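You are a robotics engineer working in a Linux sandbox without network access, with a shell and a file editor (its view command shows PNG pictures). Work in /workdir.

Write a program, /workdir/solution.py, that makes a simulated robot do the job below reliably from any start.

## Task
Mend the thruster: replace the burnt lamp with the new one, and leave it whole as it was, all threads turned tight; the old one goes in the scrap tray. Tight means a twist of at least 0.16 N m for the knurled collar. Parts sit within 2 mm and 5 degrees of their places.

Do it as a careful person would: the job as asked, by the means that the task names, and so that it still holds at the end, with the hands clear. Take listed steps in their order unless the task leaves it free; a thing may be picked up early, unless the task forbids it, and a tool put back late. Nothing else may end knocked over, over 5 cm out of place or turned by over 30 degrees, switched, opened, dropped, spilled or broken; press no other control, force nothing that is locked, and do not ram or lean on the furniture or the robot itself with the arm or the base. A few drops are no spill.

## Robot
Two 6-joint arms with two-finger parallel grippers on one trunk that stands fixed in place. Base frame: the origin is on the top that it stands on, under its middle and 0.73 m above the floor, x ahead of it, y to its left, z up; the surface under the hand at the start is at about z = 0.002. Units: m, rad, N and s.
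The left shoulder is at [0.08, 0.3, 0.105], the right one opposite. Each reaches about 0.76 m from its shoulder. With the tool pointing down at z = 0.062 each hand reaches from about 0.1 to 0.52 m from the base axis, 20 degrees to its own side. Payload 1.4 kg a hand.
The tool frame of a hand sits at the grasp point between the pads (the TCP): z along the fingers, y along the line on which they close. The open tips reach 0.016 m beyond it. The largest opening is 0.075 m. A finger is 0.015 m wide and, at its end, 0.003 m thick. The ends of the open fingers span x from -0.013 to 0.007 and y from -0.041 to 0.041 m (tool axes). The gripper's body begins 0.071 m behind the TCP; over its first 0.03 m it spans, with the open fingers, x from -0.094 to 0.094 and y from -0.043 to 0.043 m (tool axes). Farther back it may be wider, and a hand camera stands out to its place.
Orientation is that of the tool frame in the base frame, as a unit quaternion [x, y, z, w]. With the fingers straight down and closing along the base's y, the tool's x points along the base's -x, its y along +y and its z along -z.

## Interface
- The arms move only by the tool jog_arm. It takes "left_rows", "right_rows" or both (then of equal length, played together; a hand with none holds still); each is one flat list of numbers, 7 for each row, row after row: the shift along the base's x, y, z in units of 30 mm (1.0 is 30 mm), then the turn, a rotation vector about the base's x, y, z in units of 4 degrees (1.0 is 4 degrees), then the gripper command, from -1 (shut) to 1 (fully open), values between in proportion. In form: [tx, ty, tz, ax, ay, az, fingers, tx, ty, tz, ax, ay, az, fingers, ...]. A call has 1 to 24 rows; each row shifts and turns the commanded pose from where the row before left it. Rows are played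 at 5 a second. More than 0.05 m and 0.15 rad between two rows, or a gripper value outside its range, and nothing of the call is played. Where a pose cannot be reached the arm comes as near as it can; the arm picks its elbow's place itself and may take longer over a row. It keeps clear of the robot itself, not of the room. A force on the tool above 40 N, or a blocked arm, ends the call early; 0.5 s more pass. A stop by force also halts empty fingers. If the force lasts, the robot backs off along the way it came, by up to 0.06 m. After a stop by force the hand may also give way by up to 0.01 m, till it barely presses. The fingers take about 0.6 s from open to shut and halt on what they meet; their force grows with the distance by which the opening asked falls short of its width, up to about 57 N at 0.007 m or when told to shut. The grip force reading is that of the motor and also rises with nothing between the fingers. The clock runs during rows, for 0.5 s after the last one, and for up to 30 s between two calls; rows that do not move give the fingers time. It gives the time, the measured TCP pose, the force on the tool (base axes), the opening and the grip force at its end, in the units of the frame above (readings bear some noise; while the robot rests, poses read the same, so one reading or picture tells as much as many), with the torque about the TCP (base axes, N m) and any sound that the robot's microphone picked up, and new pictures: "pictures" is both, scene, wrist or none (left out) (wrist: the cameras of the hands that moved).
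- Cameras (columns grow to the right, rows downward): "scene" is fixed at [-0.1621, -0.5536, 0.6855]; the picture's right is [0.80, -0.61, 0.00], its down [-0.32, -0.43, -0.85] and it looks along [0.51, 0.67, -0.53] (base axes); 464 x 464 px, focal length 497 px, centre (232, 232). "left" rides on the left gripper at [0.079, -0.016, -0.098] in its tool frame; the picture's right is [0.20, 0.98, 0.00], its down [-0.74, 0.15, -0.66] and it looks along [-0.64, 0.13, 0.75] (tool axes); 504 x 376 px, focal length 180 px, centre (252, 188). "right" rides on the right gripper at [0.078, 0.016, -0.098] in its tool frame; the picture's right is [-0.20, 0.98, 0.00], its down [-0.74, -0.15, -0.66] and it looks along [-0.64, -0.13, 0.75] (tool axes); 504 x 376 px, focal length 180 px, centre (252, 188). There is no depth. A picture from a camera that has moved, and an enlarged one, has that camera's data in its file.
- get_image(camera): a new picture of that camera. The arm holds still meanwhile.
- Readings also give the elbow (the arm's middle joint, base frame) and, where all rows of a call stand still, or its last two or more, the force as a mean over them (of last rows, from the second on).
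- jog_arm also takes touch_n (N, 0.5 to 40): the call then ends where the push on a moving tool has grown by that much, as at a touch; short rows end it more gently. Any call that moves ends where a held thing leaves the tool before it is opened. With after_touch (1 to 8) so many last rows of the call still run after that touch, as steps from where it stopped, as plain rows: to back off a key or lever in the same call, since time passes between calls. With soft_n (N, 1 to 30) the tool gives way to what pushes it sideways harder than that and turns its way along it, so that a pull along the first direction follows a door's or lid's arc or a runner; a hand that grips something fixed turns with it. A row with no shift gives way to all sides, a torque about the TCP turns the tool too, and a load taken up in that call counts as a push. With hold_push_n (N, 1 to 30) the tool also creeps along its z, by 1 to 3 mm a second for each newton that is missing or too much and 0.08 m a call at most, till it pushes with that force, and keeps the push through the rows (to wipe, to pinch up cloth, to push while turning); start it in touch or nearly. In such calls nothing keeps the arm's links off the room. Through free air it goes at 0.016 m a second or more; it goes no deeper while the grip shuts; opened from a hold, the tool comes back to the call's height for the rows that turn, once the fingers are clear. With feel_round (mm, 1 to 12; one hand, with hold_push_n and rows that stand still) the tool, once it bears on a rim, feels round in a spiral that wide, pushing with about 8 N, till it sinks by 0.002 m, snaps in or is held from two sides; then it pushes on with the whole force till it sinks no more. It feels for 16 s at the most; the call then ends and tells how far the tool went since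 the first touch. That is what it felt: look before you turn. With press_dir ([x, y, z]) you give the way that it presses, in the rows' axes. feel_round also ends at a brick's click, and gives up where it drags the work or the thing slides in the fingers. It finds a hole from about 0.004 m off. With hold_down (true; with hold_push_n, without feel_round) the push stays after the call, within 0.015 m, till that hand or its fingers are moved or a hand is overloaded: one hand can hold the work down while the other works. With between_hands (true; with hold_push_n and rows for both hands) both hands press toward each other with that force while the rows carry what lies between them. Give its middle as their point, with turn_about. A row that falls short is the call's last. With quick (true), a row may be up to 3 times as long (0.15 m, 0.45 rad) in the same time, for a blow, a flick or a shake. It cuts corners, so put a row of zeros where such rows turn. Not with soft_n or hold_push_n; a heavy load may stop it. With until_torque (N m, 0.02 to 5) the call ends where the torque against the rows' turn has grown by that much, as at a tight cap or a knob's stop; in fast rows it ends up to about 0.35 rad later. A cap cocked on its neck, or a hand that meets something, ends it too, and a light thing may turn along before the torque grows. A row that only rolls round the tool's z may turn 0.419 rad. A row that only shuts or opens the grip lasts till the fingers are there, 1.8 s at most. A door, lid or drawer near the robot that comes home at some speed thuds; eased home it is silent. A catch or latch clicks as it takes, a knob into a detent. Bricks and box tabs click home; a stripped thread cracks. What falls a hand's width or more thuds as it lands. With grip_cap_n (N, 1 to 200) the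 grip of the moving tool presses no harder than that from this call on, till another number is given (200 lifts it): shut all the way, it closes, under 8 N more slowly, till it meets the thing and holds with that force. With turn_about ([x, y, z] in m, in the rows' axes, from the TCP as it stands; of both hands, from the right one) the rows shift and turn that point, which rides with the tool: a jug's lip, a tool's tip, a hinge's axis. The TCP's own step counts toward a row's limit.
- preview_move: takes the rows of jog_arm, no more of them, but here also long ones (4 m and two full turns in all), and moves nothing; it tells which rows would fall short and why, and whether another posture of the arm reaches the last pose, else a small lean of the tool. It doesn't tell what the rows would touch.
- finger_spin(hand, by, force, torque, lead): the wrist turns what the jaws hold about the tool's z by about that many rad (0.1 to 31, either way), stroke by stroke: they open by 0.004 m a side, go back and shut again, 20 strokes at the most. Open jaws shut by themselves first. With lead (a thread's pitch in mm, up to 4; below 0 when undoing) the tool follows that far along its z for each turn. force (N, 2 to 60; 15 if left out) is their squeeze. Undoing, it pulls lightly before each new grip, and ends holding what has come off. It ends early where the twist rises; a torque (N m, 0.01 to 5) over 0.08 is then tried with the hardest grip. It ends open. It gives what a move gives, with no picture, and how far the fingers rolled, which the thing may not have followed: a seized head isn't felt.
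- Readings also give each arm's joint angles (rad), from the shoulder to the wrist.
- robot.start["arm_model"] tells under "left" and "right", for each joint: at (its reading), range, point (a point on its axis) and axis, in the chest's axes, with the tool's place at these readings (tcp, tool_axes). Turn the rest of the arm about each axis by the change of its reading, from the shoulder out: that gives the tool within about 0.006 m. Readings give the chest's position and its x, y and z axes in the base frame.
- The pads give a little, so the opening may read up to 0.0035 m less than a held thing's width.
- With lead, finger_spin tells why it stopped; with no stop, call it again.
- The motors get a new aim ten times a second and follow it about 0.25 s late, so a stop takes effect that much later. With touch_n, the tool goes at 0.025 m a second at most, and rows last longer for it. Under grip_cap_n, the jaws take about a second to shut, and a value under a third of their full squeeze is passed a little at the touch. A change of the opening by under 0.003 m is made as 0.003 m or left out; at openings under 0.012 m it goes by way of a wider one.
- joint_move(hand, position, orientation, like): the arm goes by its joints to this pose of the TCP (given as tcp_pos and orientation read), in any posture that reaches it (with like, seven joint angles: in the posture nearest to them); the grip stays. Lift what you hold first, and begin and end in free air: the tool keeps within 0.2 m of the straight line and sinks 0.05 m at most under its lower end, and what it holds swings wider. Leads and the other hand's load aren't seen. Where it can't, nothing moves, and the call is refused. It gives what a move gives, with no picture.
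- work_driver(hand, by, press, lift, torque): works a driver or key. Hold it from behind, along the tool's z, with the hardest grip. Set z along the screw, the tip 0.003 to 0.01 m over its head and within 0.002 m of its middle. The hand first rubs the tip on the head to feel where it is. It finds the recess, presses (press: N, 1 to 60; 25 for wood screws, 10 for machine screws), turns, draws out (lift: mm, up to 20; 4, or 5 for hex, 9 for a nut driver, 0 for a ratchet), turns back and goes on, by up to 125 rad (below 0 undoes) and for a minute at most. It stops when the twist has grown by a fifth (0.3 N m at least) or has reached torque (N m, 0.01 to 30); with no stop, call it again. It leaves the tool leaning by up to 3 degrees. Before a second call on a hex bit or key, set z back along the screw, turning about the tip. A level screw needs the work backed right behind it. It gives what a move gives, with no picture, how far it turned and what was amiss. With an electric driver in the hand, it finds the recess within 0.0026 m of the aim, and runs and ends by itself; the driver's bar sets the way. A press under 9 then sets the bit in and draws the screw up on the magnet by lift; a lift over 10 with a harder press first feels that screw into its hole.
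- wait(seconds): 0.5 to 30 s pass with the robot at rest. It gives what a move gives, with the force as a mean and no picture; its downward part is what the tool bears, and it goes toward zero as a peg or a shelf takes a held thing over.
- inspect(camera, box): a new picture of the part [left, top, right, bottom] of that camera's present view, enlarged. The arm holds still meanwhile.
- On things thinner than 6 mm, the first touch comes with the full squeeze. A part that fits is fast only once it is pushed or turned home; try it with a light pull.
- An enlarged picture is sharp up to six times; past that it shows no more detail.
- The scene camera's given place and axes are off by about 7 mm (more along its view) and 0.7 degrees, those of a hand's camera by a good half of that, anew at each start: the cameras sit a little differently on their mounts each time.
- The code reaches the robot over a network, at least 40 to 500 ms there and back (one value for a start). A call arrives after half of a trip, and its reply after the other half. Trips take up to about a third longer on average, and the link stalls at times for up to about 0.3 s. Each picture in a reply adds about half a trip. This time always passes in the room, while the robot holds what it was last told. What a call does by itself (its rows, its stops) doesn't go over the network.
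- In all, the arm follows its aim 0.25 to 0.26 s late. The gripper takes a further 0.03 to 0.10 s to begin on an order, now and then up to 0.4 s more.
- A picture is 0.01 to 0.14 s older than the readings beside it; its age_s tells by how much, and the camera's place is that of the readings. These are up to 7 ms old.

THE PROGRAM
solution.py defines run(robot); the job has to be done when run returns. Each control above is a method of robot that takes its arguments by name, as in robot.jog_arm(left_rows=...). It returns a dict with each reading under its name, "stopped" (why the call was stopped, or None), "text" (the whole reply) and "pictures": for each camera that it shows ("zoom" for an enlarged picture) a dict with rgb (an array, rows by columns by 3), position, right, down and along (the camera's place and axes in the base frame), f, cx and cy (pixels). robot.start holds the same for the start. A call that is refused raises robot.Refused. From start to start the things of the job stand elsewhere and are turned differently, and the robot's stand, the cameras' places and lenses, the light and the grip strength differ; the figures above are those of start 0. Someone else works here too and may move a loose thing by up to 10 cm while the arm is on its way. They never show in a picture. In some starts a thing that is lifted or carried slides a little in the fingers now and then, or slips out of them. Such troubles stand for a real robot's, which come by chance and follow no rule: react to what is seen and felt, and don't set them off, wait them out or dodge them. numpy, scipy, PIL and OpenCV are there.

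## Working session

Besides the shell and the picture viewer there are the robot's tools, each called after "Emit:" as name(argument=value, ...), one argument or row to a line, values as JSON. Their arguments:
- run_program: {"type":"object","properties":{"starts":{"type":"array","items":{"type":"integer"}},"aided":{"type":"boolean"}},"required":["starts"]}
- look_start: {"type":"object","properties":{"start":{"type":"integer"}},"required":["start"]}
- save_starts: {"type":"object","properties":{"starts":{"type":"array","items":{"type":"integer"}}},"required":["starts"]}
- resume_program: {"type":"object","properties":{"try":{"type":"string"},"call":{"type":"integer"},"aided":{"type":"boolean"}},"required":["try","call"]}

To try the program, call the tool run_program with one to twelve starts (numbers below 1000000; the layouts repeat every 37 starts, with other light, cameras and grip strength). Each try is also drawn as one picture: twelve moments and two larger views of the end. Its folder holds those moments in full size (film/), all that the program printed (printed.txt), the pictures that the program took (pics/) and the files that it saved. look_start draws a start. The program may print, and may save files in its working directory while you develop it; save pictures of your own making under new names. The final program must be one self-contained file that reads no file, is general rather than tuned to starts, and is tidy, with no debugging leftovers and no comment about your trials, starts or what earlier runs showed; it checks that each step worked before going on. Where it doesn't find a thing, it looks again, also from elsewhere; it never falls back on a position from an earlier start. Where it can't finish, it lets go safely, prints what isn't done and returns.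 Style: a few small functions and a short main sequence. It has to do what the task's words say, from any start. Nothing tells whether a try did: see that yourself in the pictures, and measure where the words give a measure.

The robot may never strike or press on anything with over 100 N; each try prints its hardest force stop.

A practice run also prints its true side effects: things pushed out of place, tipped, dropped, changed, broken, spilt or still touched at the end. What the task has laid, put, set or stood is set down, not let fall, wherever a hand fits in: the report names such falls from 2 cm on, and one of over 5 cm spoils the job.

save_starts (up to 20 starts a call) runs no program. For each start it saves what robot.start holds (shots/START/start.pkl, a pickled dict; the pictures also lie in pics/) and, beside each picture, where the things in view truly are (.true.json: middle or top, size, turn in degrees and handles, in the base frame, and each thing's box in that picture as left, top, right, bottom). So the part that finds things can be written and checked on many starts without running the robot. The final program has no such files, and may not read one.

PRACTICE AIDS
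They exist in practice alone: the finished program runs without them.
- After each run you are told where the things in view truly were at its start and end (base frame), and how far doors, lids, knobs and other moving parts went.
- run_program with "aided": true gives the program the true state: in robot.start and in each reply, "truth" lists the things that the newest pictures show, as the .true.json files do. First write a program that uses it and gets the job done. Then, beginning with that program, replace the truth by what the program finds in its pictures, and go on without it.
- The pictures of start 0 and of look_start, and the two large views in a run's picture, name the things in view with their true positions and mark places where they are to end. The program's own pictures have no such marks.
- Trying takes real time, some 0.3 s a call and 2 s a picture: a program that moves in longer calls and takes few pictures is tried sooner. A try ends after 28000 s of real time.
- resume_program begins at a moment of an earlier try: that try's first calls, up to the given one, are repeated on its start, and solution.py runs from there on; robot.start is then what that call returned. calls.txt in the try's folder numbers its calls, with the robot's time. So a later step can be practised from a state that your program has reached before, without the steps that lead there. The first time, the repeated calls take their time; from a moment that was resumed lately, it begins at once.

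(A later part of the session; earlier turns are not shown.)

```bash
    square, aslant = np.linalg.norm([across * nx + down * ny, down * nx - across * ny], axis=-1)
    return np.maximum(square - 0.7 * aslant, 0) * sigma


def fit_part(view, profile, guess, reach, others, loose):
    """Lays an outline on the picture's edges, up to reach from the guess; only a loose part may rise or tilt.
    Returns its pose and the share of the outline that was found."""
    pixels = reach * view.f / np.linalg.norm(guess[:3, 3] - view.pose[:3, 3])
    spread = np.array([0.01, 0.01, 0.01, 0.1, 0.1, 0] if loose else [0.01, 0.01, 0, 0, 0, 0])
    pose, step = guess, np.zeros(6)
    for window in (None, 5, 3, 2, 1.5):
        points, uv, normals = trace(view, profile, pose, others)
        if len(points) < 40:
            return guess, 0
        if window is None:
            pace = max(1.5, pixels / 20)
            shifts = np.mgrid[-pixels:pixels:pace, -pixels:pixels:pace].reshape(2, -1).T
            strength = edges(view, pace, uv[:, None] + shifts, normals)
            goal, weight = uv + shifts[(strength / (strength + 6)).sum(0).argmax()], 1
        else:
            offsets = np.arange(-window, window + 0.01, 0.125)
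            strength = edges(view, 1.0, uv[:, None] + normals[:, None] * offsets[:, None], normals)
            best = (strength * np.exp(-0.5 * (offsets / window) ** 2 * (window > 2))).argmax(1)
            peak = strength.max(1) * (best > 0) * (best < len(offsets) - 1)
            goal, weight = uv + normals * offsets[best, None], np.clip(peak / 4 - 0.4, 0, 1)
        miss = lambda s: ((view.pixel(apply(moved(guess, s * spread), points)) - goal) * normals).sum(1)
        step = least_squares(lambda s: np.r_[weight * miss(s), 0.5 * s], step, loss="cauchy",
                             f_scale=0.25 * (window or 100)).x
        pose = moved(guess, step * spread)
    return pose, np.mean(np.minimum(3 * weight, 1) * (abs(miss(step)) < 0.8))


def coloured_spots(view, part, z):
    """The places where a patch of the part's colour and size suggests that it stands at this height."""
    radius, top = part.profile.max(0)
    flat = view.sample(view.likeness(part.colour), PLAN + UP * (z + 0.6 * top))
    response = blur(flat, radius * 300) - blur(flat, radius * 900)
    peaks = (response == cv2.dilate(response, np.ones((15, 15)))) & (response > 0.03)
    return (PLAN[peaks] + UP * z)[np.argsort(-response[peaks])[:3]]


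def tray_in(view):
    """The middle of the tray's floor, if the view shows the whole tray."""
    red = view.sample(view.likeness(RED), PLAN + UP * 0.013) > 0.3
    for blob in cv2.findContours(red.astype(np.uint8), cv2.RETR_EXTERNAL, cv2.CHAIN_APPROX_NONE)[0]:
        (column, row), sides, _ = cv2.minAreaRect(blob)
        if 0.072 < min(sides) * 0.002 < 0.125 and 0.092 < max(sides) * 0.002 < 0.145:
            return PLAN[round(row), round(column)] + UP * TRAY_FLOOR_Z
    return None


# ---------------------------------------------------------------- the arm

class Arm:
    """The arm's kinematics."""

    def __init__(self, model, chest):
        joints = [i for i, axis in enumerate(model["axis"]) if any(axis)]
        self.axes = [model["axis"][i] / np.linalg.norm(model["axis"][i]) for i in joints]
        self.points = np.array(model["point"])[joints] + chest
        self.home, self.range = np.array(model["at"])[joints], np.array(model["range"])[joints]
        self.tool = frame(np.add(model["tcp"], chest), Rot.from_matrix(np.transpose(model["tool_axes"])).as_matrix())

    def chain(self, q):
        pose, links = np.eye(4), []
        for axis, point, angle in zip(self.axes, self.points, q - self.home):
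            links.append((pose[:3, :3] @ axis, apply(pose, point)))
            axes = turn(axis * angle)
            pose = pose @ frame(point - axes @ point, axes)
        pose = pose @ self.tool
        return pose, np.array([np.r_[np.cross(axis, pose[:3, 3] - point), axis] for axis, point in links]).T

    def pose(self, q):
        return self.chain(q)[0]

    def joints(self, pose, q):
        for _ in range(30):
            now, jacobian = self.chain(q)
            step = np.linalg.solve(jacobian, gap(now, pose))
            q = q + step * min(1, 0.4 / (np.abs(step).max() + 1e-12))
            if np.abs(step).max() < 1e-4:
                break
        return q


class Hand:
    """The left hand in the mat's frame. q are the joints as read, aim as commanded; bias makes either true."""

    def __init__(self, robot):
        self.robot, self.arm = robot, Arm(robot.start["arm_model"]["left"], robot.start["chest position"])
        self.shoulder, self.mount = self.arm.points[0, :2], frame(CAMERA_AT, CAMERA_AXES)
        self.lens, self.origin = robot.start["pictures"]["left"], None
        self.q, self.bias, self.jaws = self.arm.home, np.zeros(6), 1.0
        self.read(robot.start)
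        self.aim = self.q

    def read(self, reply):
        pose = frame(reply["left_tcp_pos"], Rot.from_quat(reply["left_orientation"]).as_matrix())
        self.q, self.width = self.arm.joints(pose, self.q), reply["left_width"]
        self.force, self.torque = reply["left_force"][2], reply["left_ft_torque"][2]

    @property
    def pose(self):
        return self.arm.pose(self.q + self.bias)

    @property
    def goal(self):
        return self.arm.pose(self.aim + self.bias)

    def stance(self, place, spin=0.0, lean=LEAN):
        """The pose with the pads' ends at this place, leaning outward and then spun about the vertical."""
        out = place[:2] - self.shoulder
        axes = turn(UP * (np.arctan2(out[1], out[0]) + spin)) @ turn([0, np.pi - lean, 0])
        return frame(place - axes @ PAD, axes)

    def can_reach(self, pose):
        q = self.arm.joints(pose, self.arm.home) - self.bias
        return (q > self.arm.range[:, 0] + 0.03).all() and (q < self.arm.range[:, 1] - 0.03).all()

    def reach(self, pose):
        """The joint readings for this pose; the tool leans farther outward where the wrist's limit demands it."""
        out = np.r_[pose[:2, 3] - self.shoulder, 0]
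        q = self.arm.joints(pose, self.aim + self.bias)
        while q[3] - self.bias[3] > self.arm.range[3, 1] - 0.015:
            pose = moved(pose, np.r_[0, 0, 0, 0.005 * np.cross(out, UP) / np.linalg.norm(out)])
            q = self.arm.joints(pose, q)
        return q - self.bias

    def follow(self, poses, rest=0, **options):
        """Plays a row for each pose. Returns whether the arm got through them."""
        for first in range(0, len(poses), 20):
            rows, last = [], self.arm.pose(self.aim)
            for pose in poses[first:first + 20]:
                self.aim = self.reach(pose)
                step, last = gap(last, self.arm.pose(self.aim)), self.arm.pose(self.aim)
                rows += [*step[:3] / 0.03, *np.degrees(step[3:]) / 4, self.jaws]
            rows += [0, 0, 0, 0, 0, 0, self.jaws] * rest
            reply = self.robot.jog_arm(left_rows=[float(x) for x in rows], pictures="none", **options)
            self.read(reply)
            if reply["stopped"] or "out of reach" in reply["text"]:
                self.aim = self.q
                return False
        return True

    def move(self, pose, pace=0.025):
        start, self.aim = self.pose, self.q
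        step = gap(start, pose)
        n = int(max(np.linalg.norm(step[:3]) / pace, np.linalg.norm(step[3:]) / 0.11)) + 1
        return self.follow([moved(start, step * (i + 1) / n) for i in range(n)])

    def swing(self, centre, angle, rise=0.0, **options):
        """Turns the hand about the vertical through centre; it rises during the first rows."""
        start, n = moved(self.goal, -centre), int(abs(angle) / 0.12) + 1
        return self.follow([frame(centre + UP * rise * min(1, i / 3), turn(UP * angle * i / n)) @ start
                            for i in range(1, n + 1)], **options)

    def settle(self, pose, within=0.0007):
        """Makes up for what the soft joints fall short."""
        for _ in range(8):
            miss = gap(self.pose, pose)
            if np.linalg.norm(miss[:3] * [1, 1, 0.7]) < within and np.linalg.norm(miss[3:]) < 0.015:
                return
            self.follow([moved(self.goal, 0.8 * miss)])

    def steer(self, pose, step, patience=1):
        """Goes straight up or down to the pose, step by step, till something bears against it so many times.
        Returns the height that is left."""
        way, forces, load = np.sign(gap(self.pose, pose)[2]), [], 0
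        for _ in range(60):
            miss = gap(self.pose, pose)
            if way * miss[2] < 0 or patience == 0:
                break
            ahead = 0 if load > 3 else way * min(step, max(0.002, way * miss[2] / 2))
            if not self.follow([moved(self.goal, np.r_[0.5 * miss[:2], ahead, 0.3 * miss[3:]])]):
                break
            forces.append(self.force)
            load = way * (np.median(forces[:5]) - self.force)
            patience -= load > 3 and way * (miss[2] - gap(self.pose, pose)[2]) < 0.0007
        return way * gap(self.pose, pose)[2]

    def grip(self, width, force=20):
        self.jaws = 2 * min(width, OPEN) / OPEN - 1
        self.follow([self.goal], rest=3, grip_cap_n=force)

    def look(self):
        """A whole picture; where it shows enough of the mat, it corrects the hand's pose."""
        view = View(self.robot.get_image(camera="left")["pictures"]["left"], self.pose @ self.mount)
        off = fit_to_ruling(view, np.zeros(2) if self.origin is None else self.origin)
        view.sure = off is not None
        if not view.sure:
            view.pose = self.pose @ self.mount
            return view
        if self.origin is None:
            self.origin, off = off, 0
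        view.pose[:2, 3] -= off
        self.bias = self.arm.joints(view.pose @ np.linalg.inv(self.mount), self.q + self.bias) - self.q
        return view

    def zoom(self, points):
        """An enlarged picture that takes in these points."""
        whole = View(self.lens, self.pose @ self.mount)
        uv = whole.pixel(points)
        half = whole.size / 2 * np.clip((np.ptp(uv, axis=0) / whole.size).max(), 1 / 6, 1)
        middle = np.clip((uv.min(0) + uv.max(0)) / 2, half, whole.size - half)
        box = [round(x) for x in np.r_[middle - half, middle + half]]
        return View(self.robot.inspect(camera="left", box=box)["pictures"]["zoom"], whole.pose)

    def find_eye(self):
        view = self.zoom(apply(self.pose, [PAD + [0, y, 0] for y in (-0.06, 0.06)]))
        view.pose = frame(CAMERA_AT, CAMERA_AXES)
        return eye_from_fingertips(view, self.width)


# ---------------------------------------------------------------- the bench

class Bench:
    """Where the things are: at has the parts' poses, stack names those on the thruster, hold is the held one's pose
    in the tool's axes, and bare marks the cells of PLAN that were seen as bare mat."""

    def __init__(self, hand):
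        self.hand, self.at, self.tray = hand, {}, None
        self.stack, self.held, self.hold = ["neck", "burnt lamp", "cage", "dome", "collar"], None, None
        self.bare = np.zeros(PLAN.shape[:2], bool)

    def place(self, name):
        return self.at[name][:3, 3]

    def seat(self, name):
        return self.place("neck") + UP * PARTS[name].seat

    def move_thruster(self, place):
        for name in self.stack:
            self.at[name] = frame([*place[:2], self.place(name)[2] if name in self.at else NECK_Z + PARTS[name].seat])

    def measure(self, name, reach=0.005, guess=None, loose=False):
        """Looks for a part near its last place or a guess, and notes where it is. Returns whether it was there."""
        hand, profile = self.hand, PARTS[name].profile
        if self.held:
            self.at[self.held] = hand.pose @ self.hold
        guess = self.at[name] if guess is None else guess
        radius, top = profile.max(0) + [reach, 0.002]
        rim = [(radius * np.cos(a), radius * np.sin(a), z) for a in np.arange(0, 6.2, 0.5) for z in (-0.004, top)]
        others = [(PARTS[other].profile, pose) for other, pose in self.at.items()
                  if other != name and apart(pose[:3, 3], guess[:3, 3]) < 0.08]
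        pose, share = fit_part(hand.zoom(apply(guess, rim)), profile, guess, reach, others, loose)
        if share < 0.4:
            return False
        self.at[name] = pose
        if name == self.held:
            self.hold = np.linalg.inv(hand.pose) @ pose
        return True

    def room(self, pose):
        """How far the hand, and its camera's line of sight, stay from the thruster and the shoulder."""
        hull = apply(pose, HULL)
        columns = (self.place("neck"), 0.03, 0.165), (self.hand.shoulder, 0.06, 0.2)
        return min(apart(hull[hull[:, 2] < top], middle).min(initial=1) - radius for middle, radius, top in columns)

    def best_spin(self, place):
        """The hand's spin for work at this place on the bench."""
        def merit(spin):
            low, high = (self.hand.stance(place + UP * z, spin) for z in (0.005, 0.06))
            fits = self.hand.can_reach(low) and self.hand.can_reach(high)
            return min(self.room(low), 0.025) - 0.003 * abs(spin) - (not fits)
        return max(np.radians(range(-105, 106, 15)), key=merit)

    def travel(self, pose):
        """Takes the hand to a pose by way of the height that clears the thruster."""
        hand = self.hand
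        lifted = lambda low: moved(low, UP * max(0, TRAVEL_Z - apply(low, PAD)[2]))
        way = [lifted(hand.pose), lifted(pose)] if apart(hand.pose[:3, 3], pose[:3, 3]) > 0.02 else []
        for stop in way + [pose]:
            if np.abs(gap(hand.pose, stop)).max() > 0.002 and not hand.move(stop):
                self.feel_held()
                raise Trouble("the arm was stopped on its way")

    def feel_held(self):
        if self.held and self.hand.width < 1.5 * PARTS[self.held].profile[0, 0]:
            name, self.held = self.held, None
            self.at.pop(name)
            raise Missed(f"the {name} slipped out of the fingers")

    def see_held(self):
        self.feel_held()
        if not any(self.measure(self.held, reach, loose=True) for reach in (0.004, 0.012)):
            raise Trouble(f"the {self.held} can't be made out in the hand")

    def carrying(self, place, spin=0.0):
        """The hand's pose that has the held part upright with its foot at this place."""
        pose = self.hand.stance(place, spin)
        axes = turn(np.cross((pose @ self.hold)[:3, 2], UP)) @ pose[:3, :3]
        return frame(place - axes @ self.hold[:3, 3], axes)

    def lookouts(self):
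        """Views of the bench from one place after another."""
        for radius, bearing in ((0.15, -35), (0.15, -5), (0.15, -60), (0.22, -20), (0.22, -50), (0.3, 0), (0.3, -55),
                                (0.32, -25), (0.22, 10), (0.2, -75)):
            out = radius * np.array([np.cos(np.radians(bearing)), np.sin(np.radians(bearing))])
            self.travel(self.hand.stance(np.r_[self.hand.shoulder + out, 0.185], lean=np.radians(12)))
            view = self.hand.look()
            if view.sure:
                self.bare |= view.sample(view.mat(), PLAN + UP * MAT_Z) > 0.5
                yield view

    def spot(self, view, name):
        """Tries the places at which the view shows a part's colour. Returns whether the part is at one of them."""
        part, mounted = PARTS[name], name in self.stack
        spots = coloured_spots(view, part, NECK_Z + part.seat if mounted else MAT_Z)
        found = any(self.measure(name, 0.014, frame(spot)) for spot in spots)
        if found and mounted:
            self.move_thruster(self.place(name))
        return found

    def search(self, name):
        if not any(self.spot(view, name) for view in self.lookouts()):
            raise Trouble(f"the {name} is nowhere to be seen")

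    def search_tray(self):
        self.tray = next((tray for tray in map(tray_in, self.lookouts()) if tray is not None), None)
        if self.tray is None:
            raise Trouble("the scrap tray is nowhere to be seen")

    def free_spot(self):
        """A place on the bare mat, near the thruster, with room for a part and the hand."""
        bare = cv2.morphologyEx(self.bare.astype(np.uint8), cv2.MORPH_CLOSE, np.ones((4, 4)))
        for name in set(self.at) - {self.held}:
            bare[apart(PLAN, self.place(name)) < 0.035] = 0
        bare[apart(PLAN, self.tray) < 0.06] = 0
        clear = cv2.distanceTransform(bare, cv2.DIST_L2, 5)[::5, ::5] * 0.002
        spots = PLAN[::5, ::5] + UP * MAT_Z
        usable = (clear > 0.04) & (abs(apart(spots, self.hand.shoulder) - 0.31) < 0.13)
        if not usable.any():
            raise Trouble("the mat has no room for a part")
        return max(zip(spots[usable], clear[usable]), key=lambda c: min(c[1], 0.055) - 0.05 * apart(
            c[0], self.place("neck")) + min(self.room(self.hand.stance(c[0])), 0.04) / 2)[0]


# ---------------------------------------------------------------- the job

def survey(bench):
    """Finds the camera's place on the hand, the thruster, the new lamp, the tray and the bare mat."""
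    hand, eyes, eye = bench.hand, [], None
    hand.move(hand.stance(np.r_[hand.pose[:2, 3], 0.195], lean=np.radians(20)))
    for count, view in enumerate(bench.lookouts(), 1):
        for name in ("dome", "new lamp"):
            if name not in bench.at:
                bench.spot(view, name)
        if bench.tray is None:
            bench.tray = tray_in(view)
        if eye is None and (new := hand.find_eye()) is not None:
            eye = next(((new + old) / 2 for old in eyes if np.linalg.norm(new - old) < 0.0008), None)
            eyes.append(new)
        if count > 3 and eye is not None and bench.tray is not None and {"dome", "new lamp"} <= set(bench.at):
            hand.mount = frame(eye, CAMERA_AXES)
            hand.look()
            return
    raise Trouble("not all of them are to be seen")


def close_in(bench, name, spin=None):
    """Brings the open fingers round a part, looking at it on the way."""
    hand, part = bench.hand, PARTS[name]
    radius, top = part.profile.max(0)
    if name not in bench.at:
        bench.search(name)
    if spin is None:
        spin = 0 if name in bench.stack else bench.best_spin(bench.place(name))
    bench.travel(hand.stance(bench.place(name) + UP * max(0.05, top + 0.025), spin))
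    hand.grip(2 * radius + 0.018)
    for height, reach in ((top + 0.01, 0.014), (part.grip + 0.004, 0.006), (part.grip, 0.005)):
        hand.look()
        if not bench.measure(name, reach):
            hand.move(moved(hand.pose, UP * 0.02))
            bench.search("dome" if name == "collar" and name in bench.stack else name)
            raise Missed(f"the {name} has moved")
        pose = hand.stance(bench.place(name) + UP * height, spin)
        hand.settle(pose) if height == part.grip else hand.move(pose, 0.01)


def shut_on(bench, name, force=20):
    hand = bench.hand
    hand.grip(0, force)
    bench.held, bench.hold = name, np.linalg.inv(hand.pose) @ bench.at[name]
    bench.feel_held()


def let_go(bench):
    name, bench.held = bench.held, None
    bench.at[name] = bench.hand.pose @ bench.hold
    bench.hand.grip(bench.hand.width + 0.013)


def stroke_span(bench):
    """How far the hand can swing each way while it holds the collar."""
    hand, place = bench.hand, bench.seat("collar") + UP * (THREAD + 0.01)
    spans = np.radians([60, 50, 40, 30])
    return next((a for a in spans if all(hand.can_reach(hand.stance(place, s)) for s in (-a, a))), spans[-1])


def regrip(bench, spin, force=20):
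    """Lets go of the collar, swings back and grips it anew. Returns how far it stands above its seat."""
    hand = bench.hand
    let_go(bench)
    axes = hand.stance(bench.place("collar"), spin)[:3, :3] @ hand.pose[:3, :3].T
    hand.swing(bench.place("collar"), Rot.from_matrix(axes).as_rotvec()[2])
    hand.look()
    if not bench.measure("collar", guess=frame(bench.place("collar")), loose=True):
        raise Trouble("the collar can't be made out on the neck")
    bench.move_thruster(bench.place("collar"))
    hand.settle(hand.stance(bench.place("collar") + UP * PARTS["collar"].grip, spin), 0.001)
    shut_on(bench, "collar", force)
    return bench.place("collar")[2] - bench.seat("collar")[2]


def unscrew(bench):
    """Turns the collar, stroke by stroke, till a light pull lifts it."""
    hand, span, height, force = bench.hand, stroke_span(bench), 0, 20
    close_in(bench, "collar", -span)
    shut_on(bench, "collar", force)
    for _ in range(30):
        near_end = height + 0.002 * span / np.pi > THREAD - 0.0007
        hand.swing(bench.place("collar"), 2 * span, 0.003, **{"until_torque": 0.25} if near_end else {})
        if near_end and hand.steer(moved(hand.pose, UP * 0.007), 0.002) < 0.002:
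            hand.swing(bench.place("collar"), -span)
            return
        before, height = height, regrip(bench, -span, force)
        force = 20 if height > before + 0.0002 else 35
    raise Trouble("the collar doesn't come off")


def pick_up(bench, name):
    hand, mounted = bench.hand, name in bench.stack
    if mounted and name == "collar":
        unscrew(bench)
    else:
        close_in(bench, name)
        shut_on(bench, name)
    if mounted:
        left = hand.steer(bench.carrying(bench.place(name) + UP * 0.035), 0.005)
        bench.feel_held()
        if left > 0.01:
            raise Trouble(f"the {name} is stuck")
        bench.stack.remove(name)
    else:
        hand.move(moved(hand.pose, UP * 0.035), 0.01)
    bench.see_held()


def hover(bench, place):
    """Carries the held part over a place on the bench. Returns the hand's spin and what it sees there."""
    spin = bench.best_spin(place)
    bench.travel(bench.carrying(place + UP * 0.085, spin))
    return spin, bench.hand.look()


def set_down(bench, place, spin):
    hand, name = bench.hand, bench.held
    bench.travel(bench.carrying(place + UP * 0.02, spin))
    hand.look()
    bench.see_held()
    left = hand.steer(bench.carrying(place - UP * 0.001, spin), 0.005)
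    bench.feel_held()
    if left > 0.005:
        raise Trouble(f"something is in the way of the {name}")
    let_go(bench)
    hand.move(moved(hand.pose, UP * 0.05), 0.012)
    hand.look()
    if not bench.measure(name, 0.008, frame([*bench.place(name)[:2], place[2]])):
        bench.at.pop(name)


def park(bench):
    """Stands the held part on the bare mat."""
    while True:
        place = bench.free_spot()
        spin, view = hover(bench, place)
        near = apart(PLAN, place) < 0.028
        if view.sample(view.mat(), PLAN + UP * MAT_Z)[near].mean() > 0.93:
            return set_down(bench, place, spin)
        bench.bare[near] = False


def scrap(bench):
    """Stands the held part in the tray."""
    for _ in range(4):
        spin, view = hover(bench, bench.tray)
        tray = tray_in(view)
        if tray is None:
            bench.search_tray()
        elif apart(tray, bench.tray) > 0.015:
            bench.tray = tray
        else:
            return set_down(bench, tray, spin)
    raise Trouble("the scrap tray can't be reached")


def lower_onto_neck(bench, rest):
    """Lowers the held part along the neck's axis till its foot rests so far over the neck's top."""
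    hand = bench.hand
    clear = {"dome": 0.03, "collar": 0.042}.get(bench.held, 0.02)
    for _ in range(8):
        bench.travel(bench.carrying(bench.place("neck") + UP * clear))
        hand.look()
        bench.see_held()
        if not bench.measure("neck", 0.012):
            bench.search("neck")
            continue
        hand.settle(bench.carrying(bench.place("neck") + UP * clear), 0.0012)
        left = hand.steer(bench.carrying(bench.place("neck") + UP * (rest - 0.002)), 0.003, patience=5)
        bench.feel_held()
        if left < 0.004:
            return
        hand.steer(bench.carrying(bench.place("neck") + UP * clear), 0.006)
    raise Trouble(f"the {bench.held} doesn't go down to its place")


def mount(bench):
    """Seats the held part on the thruster and checks that it is centred."""
    hand, name = bench.hand, bench.held
    lower_onto_neck(bench, PARTS[name].seat)
    let_go(bench)
    bench.stack.append(name)
    bench.at[name] = frame(bench.seat(name))
    hand.move(moved(hand.pose, UP * 0.045), 0.01)
    hand.look()
    if not (bench.measure("neck") and bench.measure(name)) or apart(bench.place(name), bench.place("neck")) > 0.0013:
        raise Missed(f"the {name} is not on its seat")


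def nip_up(bench, span, idle):
    """Turns the collar in small steps. Returns whether it has come to its stop with a firm twist."""
    twists = []
    for _ in range(int(2 * span / 0.07)):
        bench.hand.swing(bench.place("collar"), -0.07)
        twists.append(bench.hand.torque - idle)
        if np.sum(np.array(twists) > 0.33) > 1 or np.sum(np.array(twists) > 0.2) > 6:
            return True
    return False


def screw_on(bench):
    """Sets the held collar on the thread and turns it tight."""
    hand, span, height = bench.hand, stroke_span(bench), THREAD
    lower_onto_neck(bench, PARTS["collar"].seat + THREAD)
    bench.stack.append("collar")
    bench.at["collar"] = hand.pose @ bench.hold
    hand.swing(bench.place("collar"), -span, until_torque=0.25)
    idle = [hand.torque]
    for _ in range(30):
        height = regrip(bench, span, 20 if height > 0.002 else 35)
        if height > 0.0011:
            hand.swing(bench.place("collar"), -2 * span, -0.002, until_torque=0.25)
            idle.append(hand.torque)
        elif nip_up(bench, span, np.median(idle)):
            let_go(bench)
            hand.move(moved(hand.pose, UP * 0.06), 0.01)
            return
    raise Trouble("the collar doesn't turn tight")


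def carry(bench, name, deliver):
    """Picks a part up and delivers it; begins again where it has moved, slipped or come to sit askew."""
    for _ in range(6):
        try:
            pick_up(bench, name)
            return deliver(bench)
        except Missed as miss:
            print(f"Once more: {miss}.")
    raise Trouble(f"the {name} keeps getting away")


def withdraw(bench):
    """Sets down what the hand still holds and takes it clear of the work."""
    hand = bench.hand
    try:
        if bench.held and bench.held not in bench.stack:
            park(bench)
    except (Trouble, Missed) as trouble:
        print(f"Can't set the part down: {trouble}.")
    hand.grip(hand.width + 0.013)
    hand.move(moved(hand.pose, UP * max(0, 0.21 - hand.pose[2, 3])), 0.012)


STEPS = [
    ("find the thruster, the new lamp and the scrap tray", survey),
    ("take the collar off", carry, "collar", park),
    ("take the dome off", carry, "dome", park),
    ("take the cage off", carry, "cage", park),
    ("put the burnt lamp in the scrap tray", carry, "burnt lamp", scrap),
    ("put the new lamp in", carry, "new lamp", mount),
    ("put the cage back", carry, "cage", mount),
    ("put the dome back", carry, "dome", mount),
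    ("screw the collar tight", carry, "collar", screw_on),
]


def run(robot):
    bench = Bench(Hand(robot))
    for number, (what, step, *arguments) in enumerate(STEPS):
        try:
            step(bench, *arguments)
        except (Trouble, robot.Refused) as trouble:
            print(f"Can't {what}: {trouble}. Not done:", "; ".join(left[0] for left in STEPS[number:]))
            break
    withdraw(bench)
EOF
cat > dev/wrap.py <<'EOF'
"""dev-only: runs prog with logging"""
import sys, pickle, time, copy, functools, numpy as np
sys.path.insert(0,'/workdir/dev')
import prog as P
np.set_printoptions(precision=1,suppress=True,linewidth=250)
F=None; LOG=[]; LOOKS=[]; S=type('S',(),dict(n=0,truth=None,bench=None,last=None,states={},trace=None))
def out(*a): print(f'[{S.n}]',*a,file=F,flush=True)
def mm(p): return np.round(np.asarray(p)*1e3,1)
def truth(*names):
    return ' '.join(f"{t['name']}{t['centre']}y{t['yaw']:.0f}t{t['tilt']}" for t in S.truth or [] if 'centre' in t and any(n in t['name'] for n in names))
def tname(n): return {'new lamp':'lamp','neck':'body'}.get(n,n)
class Spy:
    def __init__(s,robot): s.robot=robot; s.start=robot.start; s.Refused=robot.Refused; S.truth=robot.start.get('truth')
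    def __getattr__(s,name):
        def call(**kw):
            r=getattr(s.robot,name)(**kw); S.n+=1; S.last=r
            if r.get('truth'): S.truth=r['truth']
            ex=[l for l in r['text'].split('\n') if l and not l.startswith(('t:','left_','right_','chest','left joints allow','right joints allow','head pan','truth')) and 'times; it has' not in l and l!='taken']
            if ex or r['stopped']: out(f'  !! {name}:',r['stopped'] or '',*ex, 'w',r['left_width'])
            if S.trace is not None and name=='jog_arm': S.trace.append(r)
            return r
        return call
def hook(owner,name):
    def deco(f):
        orig=getattr(owner,name); setattr(owner,name,lambda *a,**k:f(orig,*a,**k))
    return deco
def pname(profile): return {id(P.LAMP):'lamp',id(P.CAGE):'cage',id(P.DOME):'dome',id(P.COLLAR):'collar',id(P.NECK):'neck'}[id(profile)]
@hook(P,'fit_part')
def _(o,view,profile,guess,reach,others,loose):
    T,sc=o(view,profile,guess,reach,others,loose); b=S.bench
    LOG.append(dict(n=S.n,name=S.name,view=view,guess=guess,reach=reach,others=others,loose=loose,T=T,sc=sc,held=b.held,tool=b.hand.pose,width=b.hand.width,truth=S.truth))
    extra=''
    if b.held==S.name: H=np.linalg.inv(b.hand.pose)@T; extra=f'hold{mm(H[:3,3])}{np.degrees(np.arcsin(H[:2,2]))}'
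    out(f'   fit {S.name} {mm(T[:3,3])} d{mm(T[:3,3]-guess[:3,3])}',f'tilt{np.degrees(T[:2,2])}' if loose else '',f'sc{sc:.2f}',extra); return T,sc
@hook(P.Bench,'measure')
def _(o,b,name,*a,**k): S.name=name; return o(b,name,*a,**k)
@hook(P.Hand,'look')
def _(o,h):
    before=h.pose; v=o(h); d=P.gap(before,h.pose); LOOKS.append(dict(n=S.n,view=v,truth=S.truth,q=h.q,bias=h.bias,origin=h.origin))
    if not v.sure or np.abs(d[:3]).max()>0.004: out('   look',v.sure,mm(d[:3]),np.degrees(d[3:]),'bias',np.degrees(h.bias))
    return v
@hook(P.Hand,'find_eye')
def _(o,h): e=o(h); out('   eye',None if e is None else mm(e-P.CAMERA_AT)); return e
@hook(P,'tray_in')
def _(o,v): e=o(v); out('   tray',None if e is None else mm(e)); return e
@hook(P.Bench,'best_spin')
def _(o,b,p): s=o(b,p); out('   spin',round(np.degrees(s)),'at',mm(p),'room',mm(b.room(b.hand.stance(p+P.UP*.005,s)))); return s
@hook(P.Hand,'steer')
def _(o,h,pose,*a,**k):
    S.trace=[]; left=o(h,pose,*a,**k); tr,S.trace=S.trace,None; t=[]
    for r in tr[-12:]:
        e=mm(h.arm.pose(h.arm.joints(P.frame(r['left_tcp_pos'],P.Rot.from_quat(r['left_orientation']).as_matrix()),h.q)+h.bias)[:3,3]-pose[:3,3]); t.append(f"({e[0]},{e[1]},{e[2]}|{r['left_force'][2]:.0f})")
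    out('   steer',len(tr),'left',mm(left),*t); return left
@hook(P,'nip_up')
def _(o,b,span,idle):
    S.trace=[]; ok=o(b,span,idle); tr,S.trace=S.trace,None
    out('   nip',ok,'idle',round(idle,2),*[r['left_ft_torque'][2] for r in tr],truth('collar','body')); return ok
for fn in('shut_on','let_go'):
    @hook(P,fn)
    def _(o,b,*a,fn=fn,**k):
        name=b.held or a[0]; T=b.hand.torque; o(b,*a,**k); out(f'  {fn} {name} w{b.hand.width} T{T}',truth(tname(name),*(['body'] if name=='collar' else [])))
def state(b):
    return dict(n=S.n,bench={k:copy.deepcopy(v) for k,v in b.__dict__.items() if k!='hand'},hand={k:copy.deepcopy(v) for k,v in b.hand.__dict__.items() if k!='robot'})
def run(robot,resume=None,stop=None,then=None):
    """resume=(run folder, step number)"""
    global F
    F=open('trace.txt','w'); spy=Spy(robot); t0=time.time(); steps=list(P.STEPS); first=0; LOG.clear(); LOOKS.clear(); S.n=0; S.states={}
    def staged(i,st):
        def go(b,*a):
            S.bench=b; S.states[i]=state(b); out(f'STEP {i}',st[0],f'real {time.time()-t0:.0f}s',truth('body')); return st[1](b,*a)
        return (st[0],go,*st[2:])
    Bench,Hand=P.Bench,P.Hand
    if resume:
        first=resume[1]; d=pickle.load(open(f'/workdir/runs/{resume[0]}/states.pkl','rb'))[first]; S.n=d['n']
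        h=Hand.__new__(Hand); h.__dict__.update(d['hand']); h.robot=spy; h.read(robot.start)
        b=Bench(h); b.__dict__.update(d['bench']); P.Hand=lambda r:h; P.Bench=lambda h:b; S.bench=b
    P.STEPS=[staged(i,s) for i,s in enumerate(steps)][first:stop]
    try:
        if then: then(S.bench)
        else: P.run(spy)
        out('END',f'real {time.time()-t0:.0f}s',truth('body','lamp','cage','dome','collar','tray'))
    finally:
        P.STEPS=steps; P.Bench,P.Hand=Bench,Hand
        pickle.dump(S.states,open('states.pkl','wb')); pickle.dump(LOG,open('fits.pkl','wb')); pickle.dump(LOOKS,open('looks.pkl','wb'))
EOF
cat > solution.py <<'EOF'
import sys; sys.path.insert(0,'/workdir/dev')
import wrap
def run(robot): wrap.run(robot)
EOF
python3 -c "
import sys; sys.path.insert(0,'dev'); import wrap, prog; print(prog.PLAN.shape)"; df -h /workdir | tail -1; du -sh runs
```

```text
(285, 340, 3)
/dev/vda        252G  1.8G   80G   3% /
235M	runs
```

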